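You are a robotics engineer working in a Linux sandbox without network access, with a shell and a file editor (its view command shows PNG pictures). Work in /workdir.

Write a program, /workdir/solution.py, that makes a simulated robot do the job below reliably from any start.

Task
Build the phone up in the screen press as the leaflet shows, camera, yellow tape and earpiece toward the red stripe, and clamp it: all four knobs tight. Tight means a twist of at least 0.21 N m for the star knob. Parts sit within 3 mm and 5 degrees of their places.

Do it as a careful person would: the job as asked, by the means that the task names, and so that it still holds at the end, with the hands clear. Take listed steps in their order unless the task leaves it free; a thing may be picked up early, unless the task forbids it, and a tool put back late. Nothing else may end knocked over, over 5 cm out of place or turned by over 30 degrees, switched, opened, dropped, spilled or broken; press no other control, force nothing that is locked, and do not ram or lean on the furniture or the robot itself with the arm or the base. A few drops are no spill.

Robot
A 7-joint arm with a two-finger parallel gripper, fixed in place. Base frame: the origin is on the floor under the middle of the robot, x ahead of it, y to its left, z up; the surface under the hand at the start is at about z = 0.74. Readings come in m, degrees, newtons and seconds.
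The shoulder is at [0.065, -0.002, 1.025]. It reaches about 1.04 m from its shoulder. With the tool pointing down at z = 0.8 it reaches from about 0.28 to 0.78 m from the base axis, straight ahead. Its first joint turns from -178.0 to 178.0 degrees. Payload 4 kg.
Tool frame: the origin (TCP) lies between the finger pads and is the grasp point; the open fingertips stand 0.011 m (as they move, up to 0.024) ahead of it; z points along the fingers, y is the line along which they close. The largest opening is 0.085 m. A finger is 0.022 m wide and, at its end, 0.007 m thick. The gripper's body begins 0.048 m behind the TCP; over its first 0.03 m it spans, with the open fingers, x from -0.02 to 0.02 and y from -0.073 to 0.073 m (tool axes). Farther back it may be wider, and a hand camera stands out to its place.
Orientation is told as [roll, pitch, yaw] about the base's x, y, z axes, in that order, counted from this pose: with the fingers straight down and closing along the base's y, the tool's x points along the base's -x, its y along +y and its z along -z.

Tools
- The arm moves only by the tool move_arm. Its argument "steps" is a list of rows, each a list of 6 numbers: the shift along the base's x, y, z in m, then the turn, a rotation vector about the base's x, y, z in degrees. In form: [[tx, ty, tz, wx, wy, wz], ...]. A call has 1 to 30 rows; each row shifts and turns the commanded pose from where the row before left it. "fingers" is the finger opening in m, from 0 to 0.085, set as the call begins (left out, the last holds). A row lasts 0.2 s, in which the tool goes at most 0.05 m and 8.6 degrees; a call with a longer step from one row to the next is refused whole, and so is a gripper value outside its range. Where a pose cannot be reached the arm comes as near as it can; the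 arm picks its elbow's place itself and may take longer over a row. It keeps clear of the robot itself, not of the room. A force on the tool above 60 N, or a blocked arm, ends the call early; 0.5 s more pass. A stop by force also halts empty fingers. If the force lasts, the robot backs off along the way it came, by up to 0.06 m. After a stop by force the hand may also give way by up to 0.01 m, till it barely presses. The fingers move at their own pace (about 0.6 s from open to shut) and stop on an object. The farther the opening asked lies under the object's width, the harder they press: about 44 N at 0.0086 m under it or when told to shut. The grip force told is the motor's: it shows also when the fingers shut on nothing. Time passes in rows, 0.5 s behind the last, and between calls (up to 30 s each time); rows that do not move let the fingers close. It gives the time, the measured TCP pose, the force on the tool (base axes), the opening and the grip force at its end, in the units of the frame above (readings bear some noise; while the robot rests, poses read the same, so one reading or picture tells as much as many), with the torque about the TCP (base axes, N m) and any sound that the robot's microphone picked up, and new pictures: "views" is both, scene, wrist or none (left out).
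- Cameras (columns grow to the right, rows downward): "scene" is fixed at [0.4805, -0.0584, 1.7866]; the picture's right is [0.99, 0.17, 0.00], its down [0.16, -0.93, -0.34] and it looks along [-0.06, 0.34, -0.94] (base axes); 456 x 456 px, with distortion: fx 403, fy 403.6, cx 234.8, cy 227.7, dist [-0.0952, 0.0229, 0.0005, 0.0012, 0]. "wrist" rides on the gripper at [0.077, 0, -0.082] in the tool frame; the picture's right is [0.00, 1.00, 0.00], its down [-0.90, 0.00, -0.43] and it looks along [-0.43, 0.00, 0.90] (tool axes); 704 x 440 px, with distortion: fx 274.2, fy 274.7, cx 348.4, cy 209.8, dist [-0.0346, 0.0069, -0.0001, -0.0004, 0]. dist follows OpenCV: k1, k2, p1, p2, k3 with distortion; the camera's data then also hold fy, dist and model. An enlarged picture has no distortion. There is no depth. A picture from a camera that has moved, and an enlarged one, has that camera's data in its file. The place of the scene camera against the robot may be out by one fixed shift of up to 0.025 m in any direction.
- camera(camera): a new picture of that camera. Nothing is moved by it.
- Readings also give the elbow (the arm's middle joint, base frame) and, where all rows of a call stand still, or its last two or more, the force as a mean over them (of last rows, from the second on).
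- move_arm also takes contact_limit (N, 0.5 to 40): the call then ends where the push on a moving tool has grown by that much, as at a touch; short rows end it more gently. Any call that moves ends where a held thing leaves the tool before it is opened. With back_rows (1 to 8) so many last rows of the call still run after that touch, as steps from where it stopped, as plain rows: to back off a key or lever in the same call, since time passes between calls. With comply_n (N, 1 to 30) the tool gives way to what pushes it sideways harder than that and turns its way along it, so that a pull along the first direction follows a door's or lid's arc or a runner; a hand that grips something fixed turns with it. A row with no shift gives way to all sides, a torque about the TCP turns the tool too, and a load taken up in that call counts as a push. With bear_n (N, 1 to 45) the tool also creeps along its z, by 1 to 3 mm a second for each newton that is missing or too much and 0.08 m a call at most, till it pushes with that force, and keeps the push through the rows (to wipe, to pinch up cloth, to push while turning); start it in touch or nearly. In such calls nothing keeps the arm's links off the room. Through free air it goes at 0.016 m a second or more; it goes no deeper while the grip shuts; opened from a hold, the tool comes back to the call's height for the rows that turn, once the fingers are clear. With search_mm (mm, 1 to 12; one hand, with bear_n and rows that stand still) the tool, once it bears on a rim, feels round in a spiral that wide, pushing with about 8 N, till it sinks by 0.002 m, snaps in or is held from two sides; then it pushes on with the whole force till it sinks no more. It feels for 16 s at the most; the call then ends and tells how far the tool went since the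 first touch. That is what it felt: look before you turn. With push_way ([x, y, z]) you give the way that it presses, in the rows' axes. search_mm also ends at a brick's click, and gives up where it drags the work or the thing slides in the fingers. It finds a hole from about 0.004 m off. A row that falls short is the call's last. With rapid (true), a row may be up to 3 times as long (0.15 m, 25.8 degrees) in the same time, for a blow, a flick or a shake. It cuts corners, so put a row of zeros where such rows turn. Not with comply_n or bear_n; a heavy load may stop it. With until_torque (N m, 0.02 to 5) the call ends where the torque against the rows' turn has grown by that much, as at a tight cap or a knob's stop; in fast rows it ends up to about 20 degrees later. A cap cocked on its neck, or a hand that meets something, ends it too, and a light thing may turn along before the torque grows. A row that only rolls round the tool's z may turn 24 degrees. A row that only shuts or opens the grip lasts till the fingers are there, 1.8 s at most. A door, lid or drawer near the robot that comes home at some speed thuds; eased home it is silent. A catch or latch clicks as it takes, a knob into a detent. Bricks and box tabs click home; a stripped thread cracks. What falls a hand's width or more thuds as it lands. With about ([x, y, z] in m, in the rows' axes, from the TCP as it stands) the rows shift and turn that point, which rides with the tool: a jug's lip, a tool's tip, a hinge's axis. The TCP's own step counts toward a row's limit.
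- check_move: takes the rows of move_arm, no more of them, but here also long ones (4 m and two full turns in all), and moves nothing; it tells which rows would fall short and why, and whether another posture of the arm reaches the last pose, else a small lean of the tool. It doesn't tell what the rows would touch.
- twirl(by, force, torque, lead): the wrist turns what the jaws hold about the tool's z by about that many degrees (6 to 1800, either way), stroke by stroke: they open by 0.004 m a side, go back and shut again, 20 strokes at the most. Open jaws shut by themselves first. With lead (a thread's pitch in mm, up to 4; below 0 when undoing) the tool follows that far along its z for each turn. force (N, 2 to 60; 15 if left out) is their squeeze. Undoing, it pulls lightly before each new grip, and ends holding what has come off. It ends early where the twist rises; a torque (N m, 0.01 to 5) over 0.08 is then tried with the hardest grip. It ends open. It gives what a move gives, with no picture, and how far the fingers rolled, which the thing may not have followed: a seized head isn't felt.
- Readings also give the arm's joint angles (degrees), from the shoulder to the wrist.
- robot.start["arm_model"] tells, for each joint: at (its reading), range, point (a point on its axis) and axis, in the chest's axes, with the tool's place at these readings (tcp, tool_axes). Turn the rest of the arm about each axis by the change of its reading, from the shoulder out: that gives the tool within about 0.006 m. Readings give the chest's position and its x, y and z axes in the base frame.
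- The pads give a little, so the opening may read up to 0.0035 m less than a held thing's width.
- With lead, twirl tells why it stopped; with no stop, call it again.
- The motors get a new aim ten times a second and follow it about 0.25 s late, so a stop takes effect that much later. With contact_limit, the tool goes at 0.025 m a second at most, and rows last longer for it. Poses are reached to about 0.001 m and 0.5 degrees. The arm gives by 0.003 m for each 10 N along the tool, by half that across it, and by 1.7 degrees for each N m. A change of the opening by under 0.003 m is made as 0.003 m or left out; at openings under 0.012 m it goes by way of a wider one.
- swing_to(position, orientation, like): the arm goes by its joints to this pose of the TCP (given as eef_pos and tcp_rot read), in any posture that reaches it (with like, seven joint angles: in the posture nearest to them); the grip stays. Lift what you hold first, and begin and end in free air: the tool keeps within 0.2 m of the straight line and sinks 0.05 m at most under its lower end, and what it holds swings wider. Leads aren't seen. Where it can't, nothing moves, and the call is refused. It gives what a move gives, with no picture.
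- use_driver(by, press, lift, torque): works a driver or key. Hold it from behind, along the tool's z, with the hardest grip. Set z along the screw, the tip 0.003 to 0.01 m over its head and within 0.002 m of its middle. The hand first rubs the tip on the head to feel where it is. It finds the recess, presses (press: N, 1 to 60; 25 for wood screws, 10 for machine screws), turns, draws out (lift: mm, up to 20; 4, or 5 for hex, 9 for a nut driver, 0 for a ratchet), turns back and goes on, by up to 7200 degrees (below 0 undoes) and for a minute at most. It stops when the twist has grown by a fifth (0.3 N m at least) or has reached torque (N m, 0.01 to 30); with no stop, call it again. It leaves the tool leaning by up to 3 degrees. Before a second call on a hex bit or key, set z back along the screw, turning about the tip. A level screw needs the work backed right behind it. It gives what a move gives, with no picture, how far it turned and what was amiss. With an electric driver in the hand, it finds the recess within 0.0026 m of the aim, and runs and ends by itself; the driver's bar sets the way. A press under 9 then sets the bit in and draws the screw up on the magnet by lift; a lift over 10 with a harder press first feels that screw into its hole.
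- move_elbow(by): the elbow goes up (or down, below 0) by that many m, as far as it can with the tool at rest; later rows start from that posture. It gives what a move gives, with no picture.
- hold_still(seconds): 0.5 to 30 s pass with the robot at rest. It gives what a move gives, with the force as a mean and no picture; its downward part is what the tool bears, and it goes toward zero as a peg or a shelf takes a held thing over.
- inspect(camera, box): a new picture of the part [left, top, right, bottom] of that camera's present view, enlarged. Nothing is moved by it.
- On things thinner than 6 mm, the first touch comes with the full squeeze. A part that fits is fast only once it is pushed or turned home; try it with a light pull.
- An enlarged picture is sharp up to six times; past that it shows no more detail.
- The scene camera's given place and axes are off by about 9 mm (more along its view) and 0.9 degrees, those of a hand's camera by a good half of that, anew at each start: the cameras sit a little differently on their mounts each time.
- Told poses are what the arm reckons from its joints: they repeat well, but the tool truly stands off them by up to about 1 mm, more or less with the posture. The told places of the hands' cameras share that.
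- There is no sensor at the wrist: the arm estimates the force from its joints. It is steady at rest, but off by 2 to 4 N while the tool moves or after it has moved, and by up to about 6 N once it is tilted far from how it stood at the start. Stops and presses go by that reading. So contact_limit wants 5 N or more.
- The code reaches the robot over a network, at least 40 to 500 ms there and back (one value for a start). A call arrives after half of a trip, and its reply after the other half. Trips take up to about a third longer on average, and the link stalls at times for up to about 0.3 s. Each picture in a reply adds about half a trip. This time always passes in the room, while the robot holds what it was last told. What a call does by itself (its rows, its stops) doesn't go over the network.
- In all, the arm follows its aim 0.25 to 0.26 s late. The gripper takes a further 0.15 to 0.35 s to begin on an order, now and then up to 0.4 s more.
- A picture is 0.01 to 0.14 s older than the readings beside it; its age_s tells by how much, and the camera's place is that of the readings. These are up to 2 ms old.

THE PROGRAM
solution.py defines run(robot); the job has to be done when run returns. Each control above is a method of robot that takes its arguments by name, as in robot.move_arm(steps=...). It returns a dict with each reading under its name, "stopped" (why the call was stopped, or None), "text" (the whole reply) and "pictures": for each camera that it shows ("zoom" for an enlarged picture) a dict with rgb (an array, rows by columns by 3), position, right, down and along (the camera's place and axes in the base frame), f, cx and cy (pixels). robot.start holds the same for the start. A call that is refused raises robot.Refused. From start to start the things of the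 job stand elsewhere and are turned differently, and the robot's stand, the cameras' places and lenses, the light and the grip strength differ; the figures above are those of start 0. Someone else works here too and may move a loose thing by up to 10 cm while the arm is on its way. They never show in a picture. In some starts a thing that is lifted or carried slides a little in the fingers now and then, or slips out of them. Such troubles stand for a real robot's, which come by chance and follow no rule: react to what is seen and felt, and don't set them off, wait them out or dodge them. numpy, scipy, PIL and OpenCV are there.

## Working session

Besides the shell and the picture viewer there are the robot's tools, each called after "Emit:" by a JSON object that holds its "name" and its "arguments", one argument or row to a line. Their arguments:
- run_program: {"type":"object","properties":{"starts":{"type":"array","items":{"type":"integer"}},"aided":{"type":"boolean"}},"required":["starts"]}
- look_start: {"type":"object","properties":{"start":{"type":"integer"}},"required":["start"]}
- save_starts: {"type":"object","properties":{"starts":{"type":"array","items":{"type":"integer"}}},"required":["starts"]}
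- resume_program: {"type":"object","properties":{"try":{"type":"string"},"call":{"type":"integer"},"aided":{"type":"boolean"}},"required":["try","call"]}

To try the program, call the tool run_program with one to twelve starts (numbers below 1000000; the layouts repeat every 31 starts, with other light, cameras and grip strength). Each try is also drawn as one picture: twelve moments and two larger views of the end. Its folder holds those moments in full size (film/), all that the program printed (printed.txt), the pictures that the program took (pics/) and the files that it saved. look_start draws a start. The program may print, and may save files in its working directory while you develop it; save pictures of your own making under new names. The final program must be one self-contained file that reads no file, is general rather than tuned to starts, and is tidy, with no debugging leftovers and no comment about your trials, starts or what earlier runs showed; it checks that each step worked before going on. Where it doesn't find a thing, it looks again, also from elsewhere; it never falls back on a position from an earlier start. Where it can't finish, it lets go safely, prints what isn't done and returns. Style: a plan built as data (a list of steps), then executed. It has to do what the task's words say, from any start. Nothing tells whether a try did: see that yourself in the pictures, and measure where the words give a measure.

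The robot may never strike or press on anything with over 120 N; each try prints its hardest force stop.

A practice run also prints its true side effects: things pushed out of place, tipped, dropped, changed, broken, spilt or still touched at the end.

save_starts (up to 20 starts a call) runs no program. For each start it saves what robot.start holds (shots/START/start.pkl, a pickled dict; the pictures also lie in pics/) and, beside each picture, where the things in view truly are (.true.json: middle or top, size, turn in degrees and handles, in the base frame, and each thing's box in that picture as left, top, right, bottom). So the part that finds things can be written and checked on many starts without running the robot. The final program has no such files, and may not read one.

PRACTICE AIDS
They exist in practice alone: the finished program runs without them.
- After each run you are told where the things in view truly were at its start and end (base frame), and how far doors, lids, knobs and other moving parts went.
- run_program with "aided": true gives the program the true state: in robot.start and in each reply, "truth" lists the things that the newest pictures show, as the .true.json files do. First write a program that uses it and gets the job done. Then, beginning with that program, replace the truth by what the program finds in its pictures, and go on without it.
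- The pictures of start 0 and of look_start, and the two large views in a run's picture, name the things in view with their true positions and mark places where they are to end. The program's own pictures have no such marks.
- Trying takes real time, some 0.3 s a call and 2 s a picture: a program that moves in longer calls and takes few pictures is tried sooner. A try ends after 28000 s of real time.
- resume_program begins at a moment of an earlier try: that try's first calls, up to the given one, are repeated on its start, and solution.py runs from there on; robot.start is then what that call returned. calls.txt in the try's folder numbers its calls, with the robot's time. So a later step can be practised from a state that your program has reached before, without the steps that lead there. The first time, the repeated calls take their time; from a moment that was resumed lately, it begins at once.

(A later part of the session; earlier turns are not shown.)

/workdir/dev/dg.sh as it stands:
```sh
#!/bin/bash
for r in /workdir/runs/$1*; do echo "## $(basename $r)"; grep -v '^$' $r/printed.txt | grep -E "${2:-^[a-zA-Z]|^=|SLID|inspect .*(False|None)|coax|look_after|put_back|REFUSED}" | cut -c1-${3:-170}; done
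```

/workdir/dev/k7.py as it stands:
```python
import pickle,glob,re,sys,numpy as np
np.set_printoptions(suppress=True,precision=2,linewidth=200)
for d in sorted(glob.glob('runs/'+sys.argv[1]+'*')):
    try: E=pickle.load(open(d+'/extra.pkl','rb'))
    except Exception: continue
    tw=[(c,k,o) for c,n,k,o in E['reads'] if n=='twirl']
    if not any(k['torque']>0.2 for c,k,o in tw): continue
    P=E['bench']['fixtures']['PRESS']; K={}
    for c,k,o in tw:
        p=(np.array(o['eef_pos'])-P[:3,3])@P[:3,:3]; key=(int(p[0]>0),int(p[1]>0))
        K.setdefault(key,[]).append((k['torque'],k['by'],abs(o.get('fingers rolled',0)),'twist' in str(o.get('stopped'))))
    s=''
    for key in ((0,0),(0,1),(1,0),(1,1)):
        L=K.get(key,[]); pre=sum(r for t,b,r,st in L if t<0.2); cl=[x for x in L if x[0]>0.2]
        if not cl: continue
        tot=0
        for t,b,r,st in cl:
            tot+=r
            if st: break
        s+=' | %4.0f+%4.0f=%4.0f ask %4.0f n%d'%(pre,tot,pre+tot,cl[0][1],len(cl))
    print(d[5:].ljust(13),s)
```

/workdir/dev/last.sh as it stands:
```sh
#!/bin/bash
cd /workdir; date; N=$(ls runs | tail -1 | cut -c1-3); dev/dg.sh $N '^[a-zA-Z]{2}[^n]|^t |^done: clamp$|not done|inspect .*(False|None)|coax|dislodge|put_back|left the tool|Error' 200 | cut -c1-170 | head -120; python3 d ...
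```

```bash
cd /workdir && cat src/10_geometry.py src/20_vision.py
```

```text
# ---------------------------------------------------------------- geometry

def unit(v):
    v = np.asarray(v, float)
    return v / np.maximum(np.linalg.norm(v, axis=-1, keepdims=True), 1e-12)


def turn(axis, degrees):
    return cv2.Rodrigues(unit(axis) * np.radians(degrees))[0]


def rotvec(R):
    return Rotation.from_matrix(R).as_rotvec()


def pose(R=np.eye(3), p=(0, 0, 0)):
    T = np.eye(4)
    T[:3, :3], T[:3, 3] = R, p
    return T


def flat(x, y, z=0.0, yaw=0.0):
    return pose(turn(Z, yaw), (x, y, z))


def inv(T):
    return pose(T[:3, :3].T, -T[:3, :3].T @ T[:3, 3])


def apply(T, points):
    return np.asarray(points, float) @ T[:3, :3].T + T[:3, 3]


def shifted(T, by):
    return pose(T[:3, :3], T[:3, 3] + by)


def nudged(T, d):
    """T after a shift d[:3] and a turn d[3:] (radians) about its own origin, in outer axes."""
    return pose(cv2.Rodrigues(np.array(d[3:], float))[0] @ T[:3, :3], T[:3, 3] + d[:3])


def difference(A, B):
    """The d for which nudged(B, d) is A."""
    return np.r_[A[:3, 3] - B[:3, 3], rotvec(A[:3, :3] @ B[:3, :3].T)]


def apart(A, B):
    d = difference(A, B)
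    return np.linalg.norm(d[:3]), np.degrees(np.linalg.norm(d[3:]))


def gap(a, b):
    """The distance between two points as seen from above."""
    return np.hypot(a[0] - b[0], a[1] - b[1])


def angle(a, b):
    return np.degrees(np.arccos(np.clip(unit(a) @ unit(b), -1, 1)))


def heading(v):
    return np.degrees(np.arctan2(v[1], v[0]))


def yaw_of(T):
    return heading(T[:3, 1]) - 90


def aligning(a, b):
    """The least turn that brings direction a to direction b."""
    axis = np.cross(a, b)
    if np.linalg.norm(axis) < 1e-9:
        axis = np.cross(a, X if abs(unit(a)[0]) < 0.9 else Y)
    return turn(axis, angle(a, b))


def levelled(T):
    return pose(aligning(T[:3, 2], Z) @ T[:3, :3], T[:3, 3])


def rect(x0, x1, y0, y1, z):
    return np.array([[x0, y0, z], [x1, y0, z], [x1, y1, z], [x0, y1, z]], float) * MM


def circle(x, y, radius, z, n=32):
    a = np.arange(n) * 2 * np.pi / n
    return np.c_[x + radius * np.cos(a), y + radius * np.sin(a), np.full(n, z)] * MM


def rounded(half_x, half_y, radius, z):
    a = np.radians(np.linspace(0, 90, 5))
    corners = [(1, 1), (-1, 1), (-1, -1), (1, -1)]
    return np.vstack([np.c_[sx * (half_x - radius) + radius * np.cos(a + k * np.pi / 2),
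                            sy * (half_y - radius) + radius * np.sin(a + k * np.pi / 2),
                            np.full(5, z)] for k, (sx, sy) in enumerate(corners)]) * MM


class Solid:
    """A convex body, given by rings of corner points; `tint` is the channel it stands out in."""

    def __init__(self, *rings, tint=None):
        self.points, self.tint = np.vstack(rings), tint
        self.planes = np.unique(ConvexHull(self.points).equations.round(7), axis=0)

    def hides(self, eye, points, margin=-0.12 * MM):
        """Which points lie behind the body or in it, as seen from the eye."""
        start = self.planes[:, :3] @ eye + self.planes[:, 3] - margin
        slope = (points - eye) @ self.planes[:, :3].T
        slope[np.abs(slope) < 1e-12] = 1e-12
        t = -start / slope
        enter = np.where(slope < 0, t, 0).max(1)
        leave = np.where(slope > 0, t, 1).min(1)
        return np.maximum(enter, 0) < np.minimum(leave, 1)


def block(x0, x1, y0, y1, z0, z1, tint=None):
    return Solid(rect(x0, x1, y0, y1, z0), rect(x0, x1, y0, y1, z1), tint=tint)


def cylinder(x, y, radius, z0, z1, tint=None, n=32):
    return Solid(circle(x, y, radius, z0, n), circle(x, y, radius, z1, n), tint=tint)


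@dataclass
class Mark:
    """A flat patch, counter-clockwise about its face's normal, that stands out in a channel."""
    ring: np.ndarray
    tint: str
    sides: tuple = None


@dataclass(eq=False)
class Shape:
    """A thing's model. `pattern` lists the patches of paint that it shows from above."""
    solids: list
    marks: list = field(default_factory=list)
    pitch: float = 1.5 * MM
    pattern: list = None

    def __post_init__(self):
        self.points = np.vstack([s.points for s in self.solids])
        self.middle = (self.points.min(0) + self.points.max(0)) / 2
        self.radius = np.linalg.norm(self.points - self.middle, axis=1).max()


# ---------------------------------------------------------------- pictures

def _ratio(a, b):
    return (a - b) / (a + b + 16)


CHANNELS = {
    'light': lambda r, g, b: np.log(r + g + b + 40) / 3,
    'dark': lambda r, g, b: -np.log(r + g + b + 40) / 3,
    'blue': lambda r, g, b: _ratio(b, 0.75 * g + 0.25 * r),
    'yellow': lambda r, g, b: _ratio(np.minimum(g, 1.2 * r), b),
    'red': lambda r, g, b: _ratio(r, g),
    'warm': lambda r, g, b: _ratio(r, b),
    'grey': lambda r, g, b: -np.hypot(r - 1.06 * g, b - 0.96 * g) / (r + g + 16),
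}


TABLE_HUE, WOOD_HUE, PAD_HUE = (-0.33, -0.09), (0.26, -0.36), (0.8, -0.5)


def white_balance(rgb):
    """Gains for red, green and blue that give the table in a picture its usual hue, log(r / g) and log(b / g)."""
    r, g, b = cv2.split(cv2.GaussianBlur(np.float32(rgb), (0, 0), 1.5) + 6)
    ticks = np.arange(-0.4, 0.41, 0.02)
    counts = np.histogram2d(np.log(r / g).ravel() - TABLE_HUE[0], np.log(b / g).ravel() - TABLE_HUE[1],
                            [np.r_[ticks - 0.01, 0.41]] * 2)[0]
    likely = cv2.GaussianBlur(counts, (0, 0), 1.5) * np.exp(-np.add.outer(ticks ** 2, ticks ** 2) / 0.05)
    red, blue = ticks[np.array(np.unravel_index(likely.argmax(), likely.shape))]
    gains = np.exp([-red, 0, -blue])
    return np.float32(gains / gains.min())


class View:
    """A picture with its camera. `mount` corrects the told camera pose, in the camera's axes."""

    def __init__(self, picture, mount=np.eye(4), gains=np.ones(3, np.float32)):
        self.rgb, self.gains = picture['rgb'], gains
        self.size = np.array(self.rgb.shape[1::-1])
        axes = np.column_stack([picture['right'], picture['down'], picture['along']])
        self.told = pose(Rotation.from_matrix(axes).as_matrix(), picture['position'])
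        self.T = self.told @ mount
        self.f = np.array([picture['f'], picture.get('fy', picture['f'])])
        self.c = np.array([picture['cx'], picture['cy']])
        self.dist = np.array(picture.get('dist', np.zeros(5)), float)
        self.hand, self._cache = [], {}

    @property
    def eye(self):
        return self.T[:3, 3]

    def project(self, points):
        d = (np.asarray(points, float) - self.eye) @ self.T[:3, :3]
        depth = np.maximum(d[..., 2], 1e-4)
        x, y = d[..., 0] / depth, d[..., 1] / depth
        if self.dist.any():
            k1, k2, p1, p2, k3 = self.dist
            r2 = np.minimum(x * x + y * y, 3.0)
            gain = 1 + r2 * (k1 + r2 * (k2 + r2 * k3))
            x, y = (x * gain + 2 * p1 * x * y + p2 * (r2 + 2 * x * x),
                    y * gain + 2 * p2 * x * y + p1 * (r2 + 2 * y * y))
        return np.stack([x, y], -1) * self.f + self.c

    def rays(self, pixels):
        pixels = (np.asarray(pixels, float).reshape(-1, 1, 2) - self.c) / self.f
        xy = cv2.undistortPoints(pixels, np.eye(3), self.dist)[:, 0]
        return unit(np.c_[xy, np.ones(len(xy))] @ self.T[:3, :3].T)

    def on_level(self, pixels, z):
        rays = self.rays(pixels)
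        return self.eye + rays * (z - self.eye[2]) / np.minimum(rays[:, 2:], -1e-3)

    def scale(self, point):
        """Pixels per metre at a point."""
        return self.f[0] / max((point - self.eye) @ self.T[:3, 2], 0.01)

    def shows(self, pixels, border=0):
        return ((pixels >= border) & (pixels <= self.size - 1 - border)).all(-1)

    def smooth(self, blur):
        if ('rgb', blur) not in self._cache:
            self._cache['rgb', blur] = cv2.GaussianBlur(np.minimum(self.rgb * self.gains, 255), (0, 0), blur)
        return self._cache['rgb', blur]

    def channel(self, tint, blur=0.8):
        if (tint, blur) not in self._cache:
            rgb = self.smooth(blur)
            if tint == 'any':
                colour = [CHANNELS[c](*cv2.split(rgb)) for c in ('light', 'red', 'warm')]
                self._cache[tint, blur] = np.dstack(colour)
            else:
                self._cache[tint, blur] = CHANNELS[tint](*cv2.split(rgb))
        return self._cache[tint, blur]

    def sample(self, image, pixels):
        pixels = pixels.astype(np.float32)
        return cv2.remap(image, pixels[..., 0], pixels[..., 1], cv2.INTER_LINEAR,
                         borderMode=cv2.BORDER_REPLICATE)

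    def cover(self, placed, grow=0):
        """The mask of the pixels that placed solids, [(solid, pose), ...], cover."""
        mask = np.zeros(self.rgb.shape[:2], np.uint8)
        for solid, T in placed:
            pixels = np.clip(self.project(apply(T, solid.points)), -5000, 5000)
            cv2.fillConvexPoly(mask, cv2.convexHull(np.int32(np.round(pixels * 8))), 1, shift=3)
        if grow:
            mask = cv2.dilate(mask, np.ones((2 * grow + 1,) * 2, np.uint8))
        return mask > 0


def placed(shape, T):
    return [(solid, T) for solid in shape.solids]


def along_ring(ring, pitch, sides=None):
    """Evenly spread points on a closed ring, and the ring's direction at each."""
    steps = np.roll(ring, -1, 0) - ring
    ends = np.cumsum(np.linalg.norm(steps, axis=1))
    count = max(16, int(ends[-1] / pitch))
    at = (np.arange(count) + 0.5) * ends[-1] / count
    side = np.searchsorted(ends, at)
    if sides is not None:
        at, side = at[np.isin(side, sides)], side[np.isin(side, sides)]
    way = unit(steps[side])
    return ring[side] + steps[side] - way * (ends[side] - at)[:, None], way


def edges_in_view(shape, T, view, others=()):
    """Visible points on a shape's edges: (points, pixels, outward normals, channels)."""
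    eye = apply(inv(T), view.eye)
    points, ways, tints = [], [], []
    for solid in shape.solids:
        if solid.tint:
            pixels = view.project(apply(T, solid.points)).astype(np.float32)
            ring = solid.points[cv2.convexHull(pixels, clockwise=True, returnPoints=False)[:, 0]]
            if len(ring) < 3:
                continue
            p, way = along_ring(ring, shape.pitch)
            outside = p + unit(np.cross(way, eye - p)) * 0.4 * MM
            free = np.ones(len(p), bool)
            for other in shape.solids:
                if other is not solid:
                    reach = 2.0 if other.tint == solid.tint else 1.0
                    free &= ~other.hides(eye, eye + (outside - eye) * reach, 0)
            points.append(p[free]), ways.append(way[free]), tints.append([solid.tint] * free.sum())
    for mark in shape.marks:
        normal = unit(np.cross(mark.ring, np.roll(mark.ring, -1, 0)).sum(0))
        if normal @ unit(eye - mark.ring.mean(0)) > 0.15:
            p, way = along_ring(mark.ring, shape.pitch, mark.sides)
            free = ~np.any([solid.hides(eye, p) for solid in shape.solids], 0)
            points.append(p[free]), ways.append(way[free]), tints.append([mark.tint] * free.sum())
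    if not points:
        return np.zeros((0, 3)), np.zeros((0, 2)), np.zeros((0, 2)), np.zeros(0, str)
    points, ways, tints = np.vstack(points), np.vstack(ways), np.array(sum(tints, []), str)
    world = apply(T, points)
    pixels = view.project(world)
    tangent = view.project(apply(T, points + ways * 0.1 * MM)) - pixels
    keep = view.shows(pixels, 4)
    for solid, where in list(others) + view.hand:
        back = inv(where)
        keep &= ~solid.hides(apply(back, view.eye), apply(back, world), 0.4 * MM)
    normals = unit(np.c_[-tangent[:, 1], tangent[:, 0]])
    return points[keep], pixels[keep], normals[keep], tints[keep]


def find_edges(view, pixels, normals, tints, reach):
    """For each point, the offset (pixels) to the edge along its normal and the edge's contrast."""
    step = max(0.5, reach / 14)
    blur = next((b for b in (0.7, 1.4, 2.8) if b >= step), 5.6)
    span = max(1, int(round(1.3 * blur / step)))
    half = int(np.ceil(reach / step)) + 1
    offsets = np.arange(-half - span, half + span + 1) * step
    sideways = np.c_[normals[:, 1], -normals[:, 0]] * 1.5 * blur
    line = pixels[:, None] + normals[:, None] * offsets[:, None]
    drop = np.zeros((len(pixels), 2 * half + 1))
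    for tint in set(tints):
        some = tints == tint
        image = view.channel(tint.lstrip('-'), blur)
        profile = sum(view.sample(image, line[some] + k * sideways[some, None]) for k in (-1, 0, 1)) / 3
        change = profile[:, :-2 * span] - profile[:, 2 * span:]
        sign = -1 if tint.startswith('-') else 1
        drop[some] = np.linalg.norm(change, axis=2) if tint == 'any' else sign * change
    offsets = offsets[span + 1:-span - 1]
    before, here, after = drop[:, :-2], drop[:, 1:-1], drop[:, 2:]
    peaks = np.where((here >= before) & (here > after), np.maximum(here, 0), 0)
    best = (np.sqrt(peaks) * np.exp(-0.5 * (offsets / reach) ** 2)).argmax(1)
    a, b, c = (v[np.arange(len(best)), best] for v in (before, here, after))
    fine = np.clip(0.5 * (a - c) / np.minimum(a - 2 * b + c, -1e-9), -0.5, 0.5)
    return offsets[best] + fine * step, peaks[np.arange(len(best)), best]


@dataclass
class Matches:
    """Edge points of a shape, each with the line in a picture that it was found on."""
    view: View
    points: np.ndarray
    normals: np.ndarray
    lines: np.ndarray
    weights: np.ndarray
    scale: float

    def errors(self, T):
        pixels = self.view.project(apply(T, self.points))
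        return ((pixels * self.normals).sum(1) - self.lines) / self.scale


def match(shape, T, view, reach, others=()):
    points, pixels, normals, tints = edges_in_view(shape, T, view, others)
    scale = view.scale(apply(T, shape.middle))
    offsets, contrast = np.zeros((2, len(points)))
    if len(points):
        offsets, contrast = find_edges(view, pixels, normals, tints, max(reach * scale, 2.0))
    weights = np.clip((contrast - 0.012) / 0.04, 0, 1)
    return Matches(view, points, normals, (pixels * normals).sum(1) + offsets, weights, scale)


@dataclass
class Fit:
    """A pose, and the share of the edges that bear it out: of all, and of those across the worst direction."""
    T: np.ndarray
    score: float
    worst: float = 0.0

    @property
    def trust(self):
        return min(self.score, 1.6 * self.worst)


def best_of(fits):
    return max(fits, key=lambda result: result.score)


def belief(T, shift, spin, axes=np.eye(3)):
    """A prior: pose T, within so many mm along and so many degrees about each of the axes."""
    stiff = np.zeros((6, 6))
    stiff[:3, :3] = (axes / (np.array(shift) * MM)).T
    stiff[3:, 3:] = (axes / np.radians(spin)).T
    return T, stiff


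def spinning(prior):
    """The same prior, but open to any turn about the pose's own z."""
    T, stiff = prior
    axis = np.r_[0, 0, 0, T[:3, 2]]
    return T, stiff - 0.99 * np.outer(stiff @ axis, axis)


def fit(shape, T, views, reaches=(4, 2, 1, 0.5), prior=None, others=(), slack=0.0):
    """Refine a pose until the shape's edges lie on those in the pictures.

    `reaches` tell how far (mm) edges are looked for, `slack` how far (mm) a camera may stand off.
    """
    centre, stiff = prior or belief(T, (30, 30, 30), (60, 60, 60))
    offsets = np.zeros((len(views), 3))
    known = np.diag(np.r_[np.zeros(6), np.full(offsets.size, (max(slack, 1e-3) * MM) ** -2.0)])
    known[:6, :6] = stiff.T @ stiff
    for reach in np.array(reaches) * MM:
        found = [match(shape, shifted(T, by), view, reach, others) for view, by in zip(views, offsets)]
        weights = np.concatenate([m.weights for m in found])
        source = np.concatenate([np.full(len(m.points), k) for k, m in enumerate(found)])
        pixel = np.array([1 / m.scale for m in found])[source]
        if weights.sum() < 6:
            return Fit(T, 0.0)

        def errors(T):
            return np.concatenate([m.errors(shifted(T, by)) for m, by in zip(found, offsets)])

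        for tolerance in (0.6, 0.35, 0.2, 0.2):
            e = errors(T)
            J = np.column_stack([(errors(nudged(T, d)) - e) / 1e-5 for d in np.eye(6) * 1e-5])
            J = np.hstack([J] + [J[:, :3] * (source == k)[:, None] for k in range(len(views))])
            width = np.maximum(reach * tolerance, 0.6 * pixel)
            w = weights / (1 + (e / width) ** 2) ** 2 / (0.25 * MM + pixel + 0.3 * reach) ** 2
            now = np.r_[difference(T, centre), offsets.ravel()]
            d = -np.linalg.solve(J.T @ (J * w[:, None]) + known, J.T @ (w * e) + known @ now)
            T, offsets = nudged(T, d[:6]), offsets + d[6:].reshape(-1, 3)
    good = (np.abs(errors(T)) < 0.12 * MM + 0.7 * pixel) & (weights > 0.15)
    across, spare = J[:, :3], 3 * np.eye(3)
    shares = np.linalg.solve(across.T @ across + spare, across[good].T @ across[good] + spare * good.mean())
    return Fit(T, good.mean(), np.linalg.eigvals(shares).real.min())


def slide(shape, T, views, spread, others=(), axes=(X, Y)):
    """Shift a pose by up to `spread` mm along two axes, to where its edges meet the most contrast."""
    step = max(0.8, spread / 12) * MM
    ticks = np.arange(-spread * MM, spread * MM + step / 2, step)
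    shifts = np.array(list(product(ticks, ticks))) @ np.array(axes)
    total, count = np.zeros(len(shifts)), 0
    for view in views:
        points, pixels, normals, tints = edges_in_view(shape, T, view, others)
        span = 0.6 * step * view.scale(apply(T, shape.middle))
        blur = next((b for b in (0.7, 1.4, 2.8) if b >= 0.6 * span), 5.6)
        for tint in set(tints):
            some = np.flatnonzero(tints == tint)[::2]
            line = view.project(apply(T, points[some]) + shifts[:, None])
            image = view.channel(tint.lstrip('-'), blur)
            change = view.sample(image, line - normals[some] * span) - view.sample(image, line + normals[some] * span)
            change = np.linalg.norm(change, axis=2) if tint == 'any' else -change if tint[0] == '-' else change
            total += np.sqrt(np.clip((change - 0.008) / 0.06, 0, 1)).sum(1)
            count += len(some)
    return Fit(shifted(T, shifts[total.argmax()]), total.max() / max(count, 1))


def locate(shape, T, views, spread, prior, others=(), yaws=(0,), axes=(X, Y)):
    """Fit a shape that lies within `spread` mm of a pose."""
    first = best_of(slide(shape, T @ flat(0, 0, 0, yaw), views, spread, others, axes) for yaw in yaws)
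    reaches = [reach for reach in (3, 1.5) if reach < spread / 3] + [1.2, 0.7, 0.4]
    return fit(shape, first.T, views, reaches, prior, others, 0.4 if len(views) > 1 else 0)


def hunt(shape, guesses, views, spread, others):
    """Fits of a flat shape that lies near one of many poses, at any tilt: first to one picture, then to all."""
    starts = []
    for result in sorted((slide(shape, T, views[:1], spread, others) for T in guesses), key=lambda f: -f.score):
        if len(starts) < 8 and all(np.greater(apart(result.T, T), (7 * MM, 5)).any() for T in starts):
            starts.append(result.T)
    for T in starts:
        T = fit(shape, T, views[:1], (4, 3, 2, 1), belief(T, (10, 10, 5), (12, 12, 8)), others).T
        ray = unit(views[0].eye - T[:3, 3])
        T = slide(shape, T, views[1:], 15, others, (ray, 0.1 * np.cross(ray, X))).T
        yield fit(shape, T, views, (4, 2.5, 1.5, 1, 0.5), belief(T, (5, 5, 5), (12, 12, 5)), others, 0.4)
```

Emit:
{"name": "run_program", "arguments": {
  "starts": [1054,1055,1056,1057,1058,1059,1060]
}}

```text
start 1054: the program ran to its end; ended at 2689 s after 1161 calls; force stops 0; side effects: none; picture: runs/065_start1054/film.png
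truly, at the start (base frame, m): gold phone housing middle [0.224, 0.453, 0.76], turned -53.0 degrees; blue logic board middle [0.16, 0.588, 0.758], turned -53.0 degrees; flat phone battery middle [0.248, 0.654, 0.758], turned -53.0 degrees; new phone screen middle [0.296, 0.507, 0.758], turned -53.0 degrees; orange pressure pad middle [0.368, 0.561, 0.76], turned -53.0 degrees; blue corner stop middle [0.686, 0.339, 0.751], turned 125.0 degrees; blue corner stop middle [0.725, -0.015, 0.751], turned -98.0 degrees; blue corner stop middle [0.44, 0.233, 0.746], turned -54.0 degrees; blue corner stop middle [0.728, 0.164, 0.759], turned -168.0 degrees; clamp bar middle [0.624, 0.26, 0.761], turned -45.0 degrees; clamp bar middle [0.663, 0.22, 0.761], turned -45.0 degrees; yellow spacer middle [0.537, 0.495, 0.745], turned -157.0 degrees; yellow spacer middle [0.615, 0.454, 0.745], turned -51.0 degrees; yellow spacer middle [0.54, 0.049, 0.745], turned 53.0 degrees; yellow spacer middle [0.472, 0.114, 0.745], turned 92.0 degrees; star knob middle [0.893, 0.102, 0.75], turned -105.0 degrees
truly, at the end (base frame, m): gold phone housing middle [0.474, 0.36, 0.762], turned -45.0 degrees; new phone screen middle [0.474, 0.36, 0.767], turned -45.0 degrees; orange pressure pad middle [0.474, 0.361, 0.774], turned -45.0 degrees; blue corner stop middle [0.537, 0.337, 0.76], turned -45.0 degrees; blue corner stop middle [0.411, 0.384, 0.76], turned 135.0 degrees; blue corner stop middle [0.451, 0.424, 0.76], turned 45.0 degrees; blue corner stop middle [0.497, 0.297, 0.76], turned -135.0 degrees; clamp bar middle [0.451, 0.383, 0.783], turned 135.0 degrees; clamp bar middle [0.496, 0.337, 0.783], turned 135.0 degrees; yellow spacer middle [0.464, 0.305, 0.793], turned -41.0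 degrees; yellow spacer middle [0.485, 0.416, 0.793], turned 108.0 degrees; yellow spacer middle [0.53, 0.371, 0.793], turned -99.0 degrees; star knob middle [0.463, 0.305, 0.808], turned -123.0 degrees; star knob middle [0.418, 0.35, 0.808], turned -6.0 degrees; star knob middle [0.53, 0.371, 0.808], turned -3.0 degrees; star knob middle [0.484, 0.416, 0.808], turned 97.0 degrees

start 1055: the program ran to its end; ended at 2880 s after 1239 calls; force stops 0; side effects: none; picture: runs/065_start1055/film.png
truly, at the start (base frame, m): gold phone housing middle [0.144, 0.496, 0.76], turned -41.0 degrees; blue logic board middle [0.053, 0.615, 0.758], turned -41.0 degrees; new phone screen middle [0.203, 0.564, 0.758], turned -41.0 degrees; orange pressure pad middle [0.262, 0.632, 0.76], turned -41.0 degrees; blue corner stop middle [0.433, 0.447, 0.751], turned 15.0 degrees; blue corner stop middle [0.475, 0.027, 0.751], turned -149.0 degrees; blue corner stop middle [0.375, 0.135, 0.746], turned -69.0 degrees; blue corner stop middle [0.628, -0.029, 0.748], turned -41.0 degrees; clamp bar middle [0.518, 0.295, 0.761], turned -45.0 degrees; clamp bar middle [0.557, 0.256, 0.761], turned -45.0 degrees; yellow spacer middle [0.528, 0.161, 0.753], turned 116.0 degrees; yellow spacer middle [0.662, 0.09, 0.753], turned 14.0 degrees; yellow spacer middle [0.668, 0.217, 0.753], turned -93.0 degrees; yellow spacer middle [0.61, 0.17, 0.753], turned 63.0 degrees; star knob middle [0.339, 0.262, 0.75], turned -76.0 degrees; star knob middle [0.678, 0.016, 0.75], turned -113.0 degrees
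truly, at the end (base frame, m): gold phone housing middle [0.368, 0.396, 0.762], turned -45.0 degrees; new phone screen middle [0.368, 0.396, 0.767], turned -45.0 degrees; orange pressure pad middle [0.368, 0.395, 0.774], turned 135.0 degrees; blue corner stop middle [0.431, 0.373, 0.76], turned -45.0 degrees; blue corner stop middle [0.305, 0.419, 0.76], turned 135.0 degrees; blue corner stop middle [0.344, 0.459, 0.76], turned 45.0 degrees; blue corner stop middle [0.391, 0.333, 0.76], turned -135.0 degrees; clamp bar middle [0.346, 0.418, 0.783], turned -45.0 degrees; clamp bar middle [0.39, 0.373, 0.783], turned 135.0 degrees; yellow spacer middle [0.358, 0.341, 0.793], turned -72.0 degrees; yellow spacer middle [0.312, 0.386, 0.793], turned 142.0 degrees; yellow spacer middle [0.379, 0.452, 0.793], turned 63.0 degrees; yellow spacer middle [0.423, 0.406, 0.793], turned -163.0 degrees; star knob middle [0.424, 0.406, 0.808], turned 104.0 degrees; star knob middle [0.312, 0.385, 0.808], turned 111.0 degrees; star knob middle [0.357, 0.34, 0.808], turned 87.0 degrees

start 1056: the program ran to its end; ended at 2370 s after 1149 calls; force stops 0; side effects: none; picture: runs/065_start1056/film.png
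truly, at the start (base frame, m): gold phone housing middle [0.126, 0.516, 0.76], turned -41.0 degrees; blue logic board middle [0.035, 0.635, 0.758], turned -41.0 degrees; flat phone battery middle [0.107, 0.718, 0.758], turned -41.0 degrees; new phone screen middle [0.185, 0.584, 0.758], turned -41.0 degrees; orange pressure pad middle [0.244, 0.652, 0.76], turned -41.0 degrees; blue corner stop middle [0.511, 0.185, 0.759], turned -137.0 degrees; blue corner stop middle [0.554, 0.268, 0.759], turned 165.0 degrees; blue corner stop middle [0.61, 0.015, 0.751], turned 121.0 degrees; blue corner stop middle [0.497, 0.018, 0.751], turned 120.0 degrees; clamp bar middle [0.482, 0.331, 0.761], turned -45.0 degrees; clamp bar middle [0.522, 0.291, 0.761], turned -45.0 degrees; yellow spacer middle [0.333, 0.282, 0.745], turned -69.0 degrees; yellow spacer middle [0.71, 0.291, 0.745], turned -123.0 degrees; yellow spacer middle [0.734, 0.101, 0.745], turned 125.0 degrees; yellow spacer middle [0.603, 0.215, 0.753], turned -135.0 degrees; star knob middle [0.192, 0.357, 0.75], turned -93.0 degrees
truly, at the end (base frame, m): gold phone housing middle [0.332, 0.431, 0.762], turned -45.0 degrees; new phone screen middle [0.333, 0.431, 0.767], turned -45.0 degrees; orange pressure pad middle [0.333, 0.432, 0.774], turned -45.0 degrees; blue corner stop middle [0.309, 0.495, 0.76], turned 45.0 degrees; blue corner stop middle [0.269, 0.455, 0.76], turned 136.0 degrees; blue corner stop middle [0.396, 0.408, 0.76], turned -45.0 degrees; blue corner stop middle [0.355, 0.368, 0.76], turned -135.0 degrees; clamp bar middle [0.311, 0.454, 0.783], turned -45.0 degrees; clamp bar middle [0.355, 0.409, 0.783], turned 135.0 degrees; yellow spacer middle [0.323, 0.376, 0.793], turned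 42.0 degrees; yellow spacer middle [0.343, 0.488, 0.793], turned 39.0 degrees; yellow spacer middle [0.277, 0.421, 0.793], turned -3.0 degrees; yellow spacer middle [0.389, 0.441, 0.793], turned -4.0 degrees; star knob middle [0.388, 0.442, 0.808], turned -158.0 degrees; star knob middle [0.343, 0.487, 0.808], turned -6.0 degrees; star knob middle [0.322, 0.375, 0.808], turned -128.0 degrees

start 1057: the program ran to its end; ended at 2690 s after 1174 calls; force stops 0; side effects: none; picture: runs/065_start1057/film.png
truly, at the start (base frame, m): gold phone housing middle [0.21, 0.379, 0.76], turned -46.0 degrees; blue logic board middle [0.128, 0.505, 0.758], turned -46.0 degrees; flat phone battery middle [0.207, 0.582, 0.758], turned -46.0 degrees; new phone screen middle [0.274, 0.442, 0.758], turned -46.0 degrees; orange pressure pad middle [0.339, 0.504, 0.76], turned -46.0 degrees; blue corner stop middle [0.715, 0.24, 0.751], turned 62.0 degrees; blue corner stop middle [0.593, -0.049, 0.759], turned -21.0 degrees; blue corner stop middle [0.435, 0.149, 0.751], turned 91.0 degrees; blue corner stop middle [0.511, -0.015, 0.746], turned -14.0 degrees; clamp bar middle [0.624, 0.189, 0.761], turned -45.0 degrees; clamp bar middle [0.663, 0.15, 0.761], turned -45.0 degrees; yellow spacer middle [0.75, -0.118, 0.745], turned -87.0 degrees; yellow spacer middle [0.483, 0.137, 0.745], turned -112.0 degrees; yellow spacer middle [0.873, -0.051, 0.745], turned 27.0 degrees; yellow spacer middle [0.754, -0.047, 0.75], turned 14.0 degrees; star knob middle [0.346, 0.201, 0.75], turned -97.0 degrees
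truly, at the end (base frame, m): gold phone housing middle [0.474, 0.29, 0.762], turned -45.0 degrees; new phone screen middle [0.474, 0.29, 0.767], turned -45.0 degrees; orange pressure pad middle [0.475, 0.29, 0.774], turned -45.0 degrees; blue corner stop middle [0.537, 0.266, 0.76], turned -45.0 degrees; blue corner stop middle [0.497, 0.227, 0.76], turned -135.0 degrees; blue corner stop middle [0.411, 0.313, 0.76], turned 135.0 degrees; blue corner stop middle [0.451, 0.353, 0.76], turned 45.0 degrees; clamp bar middle [0.451, 0.312, 0.783], turned -45.0 degrees; clamp bar middle [0.496, 0.267, 0.783], turned 135.0 degrees; yellow spacer middle [0.484, 0.345, 0.793], turned 141.0 degrees; yellow spacer middle [0.529, 0.301, 0.793], turned 109.0 degrees; yellow spacer middle [0.464, 0.234, 0.793], turned 136.0 degrees; star knob middle [0.53, 0.3, 0.808], turned 65.0 degrees; star knob middle [0.484, 0.346, 0.808], turned -125.0 degrees; star knob middle [0.418, 0.279, 0.808], turned -61.0 degrees; star knob middle [0.463, 0.234, 0.808], turned -127.0 degrees

start 1058: the program ran to its end; ended at 3139 s after 1403 calls; force stops 0; side effects: none; picture: runs/065_start1058/film.png
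truly, at the start (base frame, m): gold phone housing middle [0.196, 0.417, 0.76], turned -54.0 degrees; blue logic board middle [0.133, 0.553, 0.758], turned -54.0 degrees; flat phone battery middle [0.221, 0.619, 0.758], turned -54.0 degrees; new phone screen middle [0.268, 0.471, 0.758], turned -54.0 degrees; orange pressure pad middle [0.341, 0.524, 0.76], turned -54.0 degrees; blue corner stop middle [0.353, 0.267, 0.75], turned 173.0 degrees; blue corner stop middle [0.587, 0.325, 0.751], turned -176.0 degrees; blue corner stop middle [0.394, 0.101, 0.746], turned -19.0 degrees; blue corner stop middle [0.762, -0.041, 0.746], turned 114.0 degrees; clamp bar middle [0.601, 0.234, 0.761], turned -47.0 degrees; clamp bar middle [0.639, 0.193, 0.761], turned -47.0 degrees; yellow spacer middle [0.848, 0.211, 0.745], turned 152.0 degrees; yellow spacer middle [0.5, 0.009, 0.745], turned -166.0 degrees; yellow spacer middle [0.716, -0.133, 0.745], turned -108.0 degrees; yellow spacer middle [0.704, 0.273, 0.749], turned -42.0 degrees; star knob middle [0.354, 0.219, 0.75], turned -50.0 degrees
truly, at the end (base frame, m): gold phone housing middle [0.439, 0.325, 0.762], turned -45.0 degrees; new phone screen middle [0.439, 0.325, 0.767], turned -45.0 degrees; orange pressure pad middle [0.438, 0.325, 0.774], turned 135.0 degrees; blue corner stop middle [0.375, 0.348, 0.76], turned 135.0 degrees; blue corner stop middle [0.502, 0.302, 0.76], turned -45.0 degrees; blue corner stop middle [0.415, 0.389, 0.76], turned 45.0 degrees; blue corner stop middle [0.462, 0.262, 0.76], turned -135.0 degrees; clamp bar middle [0.416, 0.348, 0.783], turned 135.0 degrees; clamp bar middle [0.461, 0.303, 0.783], turned 135.0 degrees; yellow spacer middle [0.429, 0.27, 0.793], turned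 8.0 degrees; yellow spacer middle [0.494, 0.336, 0.793], turned 7.0 degrees; yellow spacer middle [0.45, 0.381, 0.793], turned -44.0 degrees; star knob middle [0.428, 0.269, 0.808], turned 175.0 degrees; star knob middle [0.494, 0.336, 0.808], turned 53.0 degrees; star knob middle [0.449, 0.381, 0.808], turned 172.0 degrees; star knob middle [0.383, 0.315, 0.808], turned 55.0 degrees

start 1059: the program ran to its end; ended at 2625 s after 1311 calls; force stops 0; side effects: none; picture: runs/065_start1059/film.png
truly, at the start (base frame, m): gold phone housing middle [0.19, 0.412, 0.76], turned -40.0 degrees; blue logic board middle [0.097, 0.529, 0.758], turned -40.0 degrees; flat phone battery middle [0.167, 0.613, 0.758], turned -40.0 degrees; new phone screen middle [0.248, 0.481, 0.758], turned -40.0 degrees; orange pressure pad middle [0.306, 0.55, 0.76], turned -40.0 degrees; blue corner stop middle [0.649, 0.001, 0.759], turned 133.0 degrees; blue corner stop middle [0.299, 0.267, 0.751], turned 19.0 degrees; blue corner stop middle [0.427, 0.098, 0.751], turned -120.0 degrees; blue corner stop middle [0.539, 0.337, 0.746], turned -143.0 degrees; clamp bar middle [0.553, 0.26, 0.761], turned -45.0 degrees; clamp bar middle [0.593, 0.22, 0.761], turned -45.0 degrees; yellow spacer middle [0.772, 0.16, 0.753], turned -142.0 degrees; yellow spacer middle [0.651, 0.139, 0.753], turned 4.0 degrees; yellow spacer middle [0.724, 0.017, 0.745], turned -17.0 degrees; yellow spacer middle [0.739, 0.32, 0.745], turned -4.0 degrees; star knob middle [0.677, 0.3, 0.754], turned 138.0 degrees
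truly, at the end (base frame, m): gold phone housing middle [0.403, 0.36, 0.762], turned -45.0 degrees; new phone screen middle [0.403, 0.361, 0.767], turned -45.0 degrees; orange pressure pad middle [0.403, 0.359, 0.774], turned 135.0 degrees; blue corner stop middle [0.426, 0.297, 0.761], turned -135.0 degrees; blue corner stop middle [0.379, 0.424, 0.76], turned 45.0 degrees; blue corner stop middle [0.466, 0.337, 0.76], turned -45.0 degrees; blue corner stop middle [0.34, 0.384, 0.76], turned 135.0 degrees; clamp bar middle [0.38, 0.383, 0.783], turned 135.0 degrees; clamp bar middle [0.425, 0.338, 0.783], turned 135.0 degrees; yellow spacer middle [0.458, 0.371, 0.793], turned 117.0 degrees; yellow spacer middle [0.393, 0.305, 0.793], turned -44.0 degrees; yellow spacer middle [0.413, 0.417, 0.793], turned -105.0 degrees; star knob middle [0.459, 0.371, 0.808], turned 61.0 degrees; star knob middle [0.393, 0.305, 0.808], turned 74.0 degrees; star knob middle [0.347, 0.35, 0.808], turned 33.0 degrees; star knob middle [0.414, 0.416, 0.808], turned 114.0 degrees

start 1060: the program ran to its end; ended at 2505 s after 1150 calls; force stops 0; side effects: none; picture: runs/065_start1060/film.png
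truly, at the start (base frame, m): gold phone housing middle [0.179, 0.429, 0.76], turned -45.0 degrees; blue logic board middle [0.096, 0.553, 0.758], turned -45.0 degrees; flat phone battery middle [0.174, 0.631, 0.758], turned -45.0 degrees; new phone screen middle [0.243, 0.492, 0.758], turned -45.0 degrees; orange pressure pad middle [0.306, 0.556, 0.76], turned -45.0 degrees; blue corner stop middle [0.76, 0.176, 0.759], turned 96.0 degrees; blue corner stop middle [0.631, -0.1, 0.751], turned 56.0 degrees; blue corner stop middle [0.613, 0.145, 0.759], turned -138.0 degrees; blue corner stop middle [0.713, 0.008, 0.751], turned 30.0 degrees; clamp bar middle [0.553, 0.26, 0.761], turned -45.0 degrees; clamp bar middle [0.593, 0.22, 0.761], turned -45.0 degrees; yellow spacer middle [0.443, 0.478, 0.745], turned 149.0 degrees; yellow spacer middle [0.656, 0.159, 0.753], turned -16.0 degrees; yellow spacer middle [0.292, 0.334, 0.745], turned -175.0 degrees; yellow spacer middle [0.486, 0.414, 0.745], turned 34.0 degrees; star knob middle [0.536, 0.372, 0.75], turned 11.0 degrees
truly, at the end (base frame, m): gold phone housing middle [0.403, 0.36, 0.762], turned -45.0 degrees; new phone screen middle [0.403, 0.36, 0.767], turned -45.0 degrees; orange pressure pad middle [0.402, 0.36, 0.774], turned 135.0 degrees; blue corner stop middle [0.426, 0.297, 0.761], turned -134.0 degrees; blue corner stop middle [0.34, 0.384, 0.76], turned 135.0 degrees; blue corner stop middle [0.466, 0.337, 0.76], turned -45.0 degrees; blue corner stop middle [0.38, 0.424, 0.76], turned 45.0 degrees; clamp bar middle [0.381, 0.384, 0.783], turned -45.0 degrees; clamp bar middle [0.425, 0.339, 0.783], turned -45.0 degrees; yellow spacer middle [0.459, 0.371, 0.793], turned 124.0 degrees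; yellow spacer middle [0.393, 0.305, 0.793], turned 106.0 degrees; yellow spacer middle [0.414, 0.417, 0.793], turned 61.0 degrees; star knob middle [0.347, 0.35, 0.808], turned -126.0 degrees; star knob middle [0.414, 0.416, 0.808], turned -96.0 degrees; star knob middle [0.393, 0.305, 0.808], turned -132.0 degrees; star knob middle [0.459, 0.371, 0.808], turned -12.0 degrees
```

```bash
cd /workdir && dev/last.sh
```

```text
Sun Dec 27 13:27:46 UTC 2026
## 065_start1054
done: clamp
t 2689.3 real 1005.3767244815826 cpu 94.639339599
## 065_start1055
done: clamp
t 2880.2 real 1112.4288985729218 cpu 109.580879496
## 065_start1056
done: clamp
t 2369.8 real 987.722286939621 cpu 98.937402408
## 065_start1057
spacers: the part is not where it was; trying again
done: clamp
t 2690.0 real 1024.0330736637115 cpu 100.81510272
## 065_start1058
done: clamp
t 3138.5 real 1181.2435202598572 cpu 122.937382374
## 065_start1059
done: clamp
t 2624.8 real 1087.312052488327 cpu 105.758494473
## 065_start1060
star knobs: the part is not where it was; trying again
done: clamp
t 2504.6 real 992.1900570392609 cpu 96.482181857
065_start1054  |  920+ 902=1822 ask  806 n3 |  910+ 897=1807 ask  816 n3 |  922+ 885=1807 ask  804 n3 |  910+ 897=1807 ask  816 n3
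065_start1055  |  920+ 886=1806 ask  806 n4 |  900+ 907=1807 ask  826 n4 |  922+1069=1991 ask  928 n4 |  910+ 936=1846 ask  816 n4
065_start1056  |  922+ 917=1839 ask  804 n4 |  922+ 891=1813 ask  804 n4 |  920+ 887=1807 ask  806 n4 |  910+ 938=1848 ask  816 n4
065_start1057  |  922+ 885=1807 ask  804 n3 |  920+ 887=1807 ask  806 n3 |  922+ 885=1807 ask  804 n3 |  920+ 887=1807 ask  806 n3
065_start1058  |  922+ 900=1822 ask  804 n3 |  920+ 903=1823 ask  806 n3 |  922+ 885=1807 ask  804 n3 |  920+ 902=1822 ask  806 n3
065_start1059  |  922+ 932=1854 ask  804 n4 |  910+ 887=1797 ask  816 n4 |  922+ 901=1823 ask  804 n4 |  920+ 893=1813 ask  806 n4
065_start1060  |  922+ 910=1832 ask  804 n4 |  910+ 897=1807 ask  816 n4 |  922+1125=2047 ask  984 n4 |  920+ 903=1823 ask  806 n4
```

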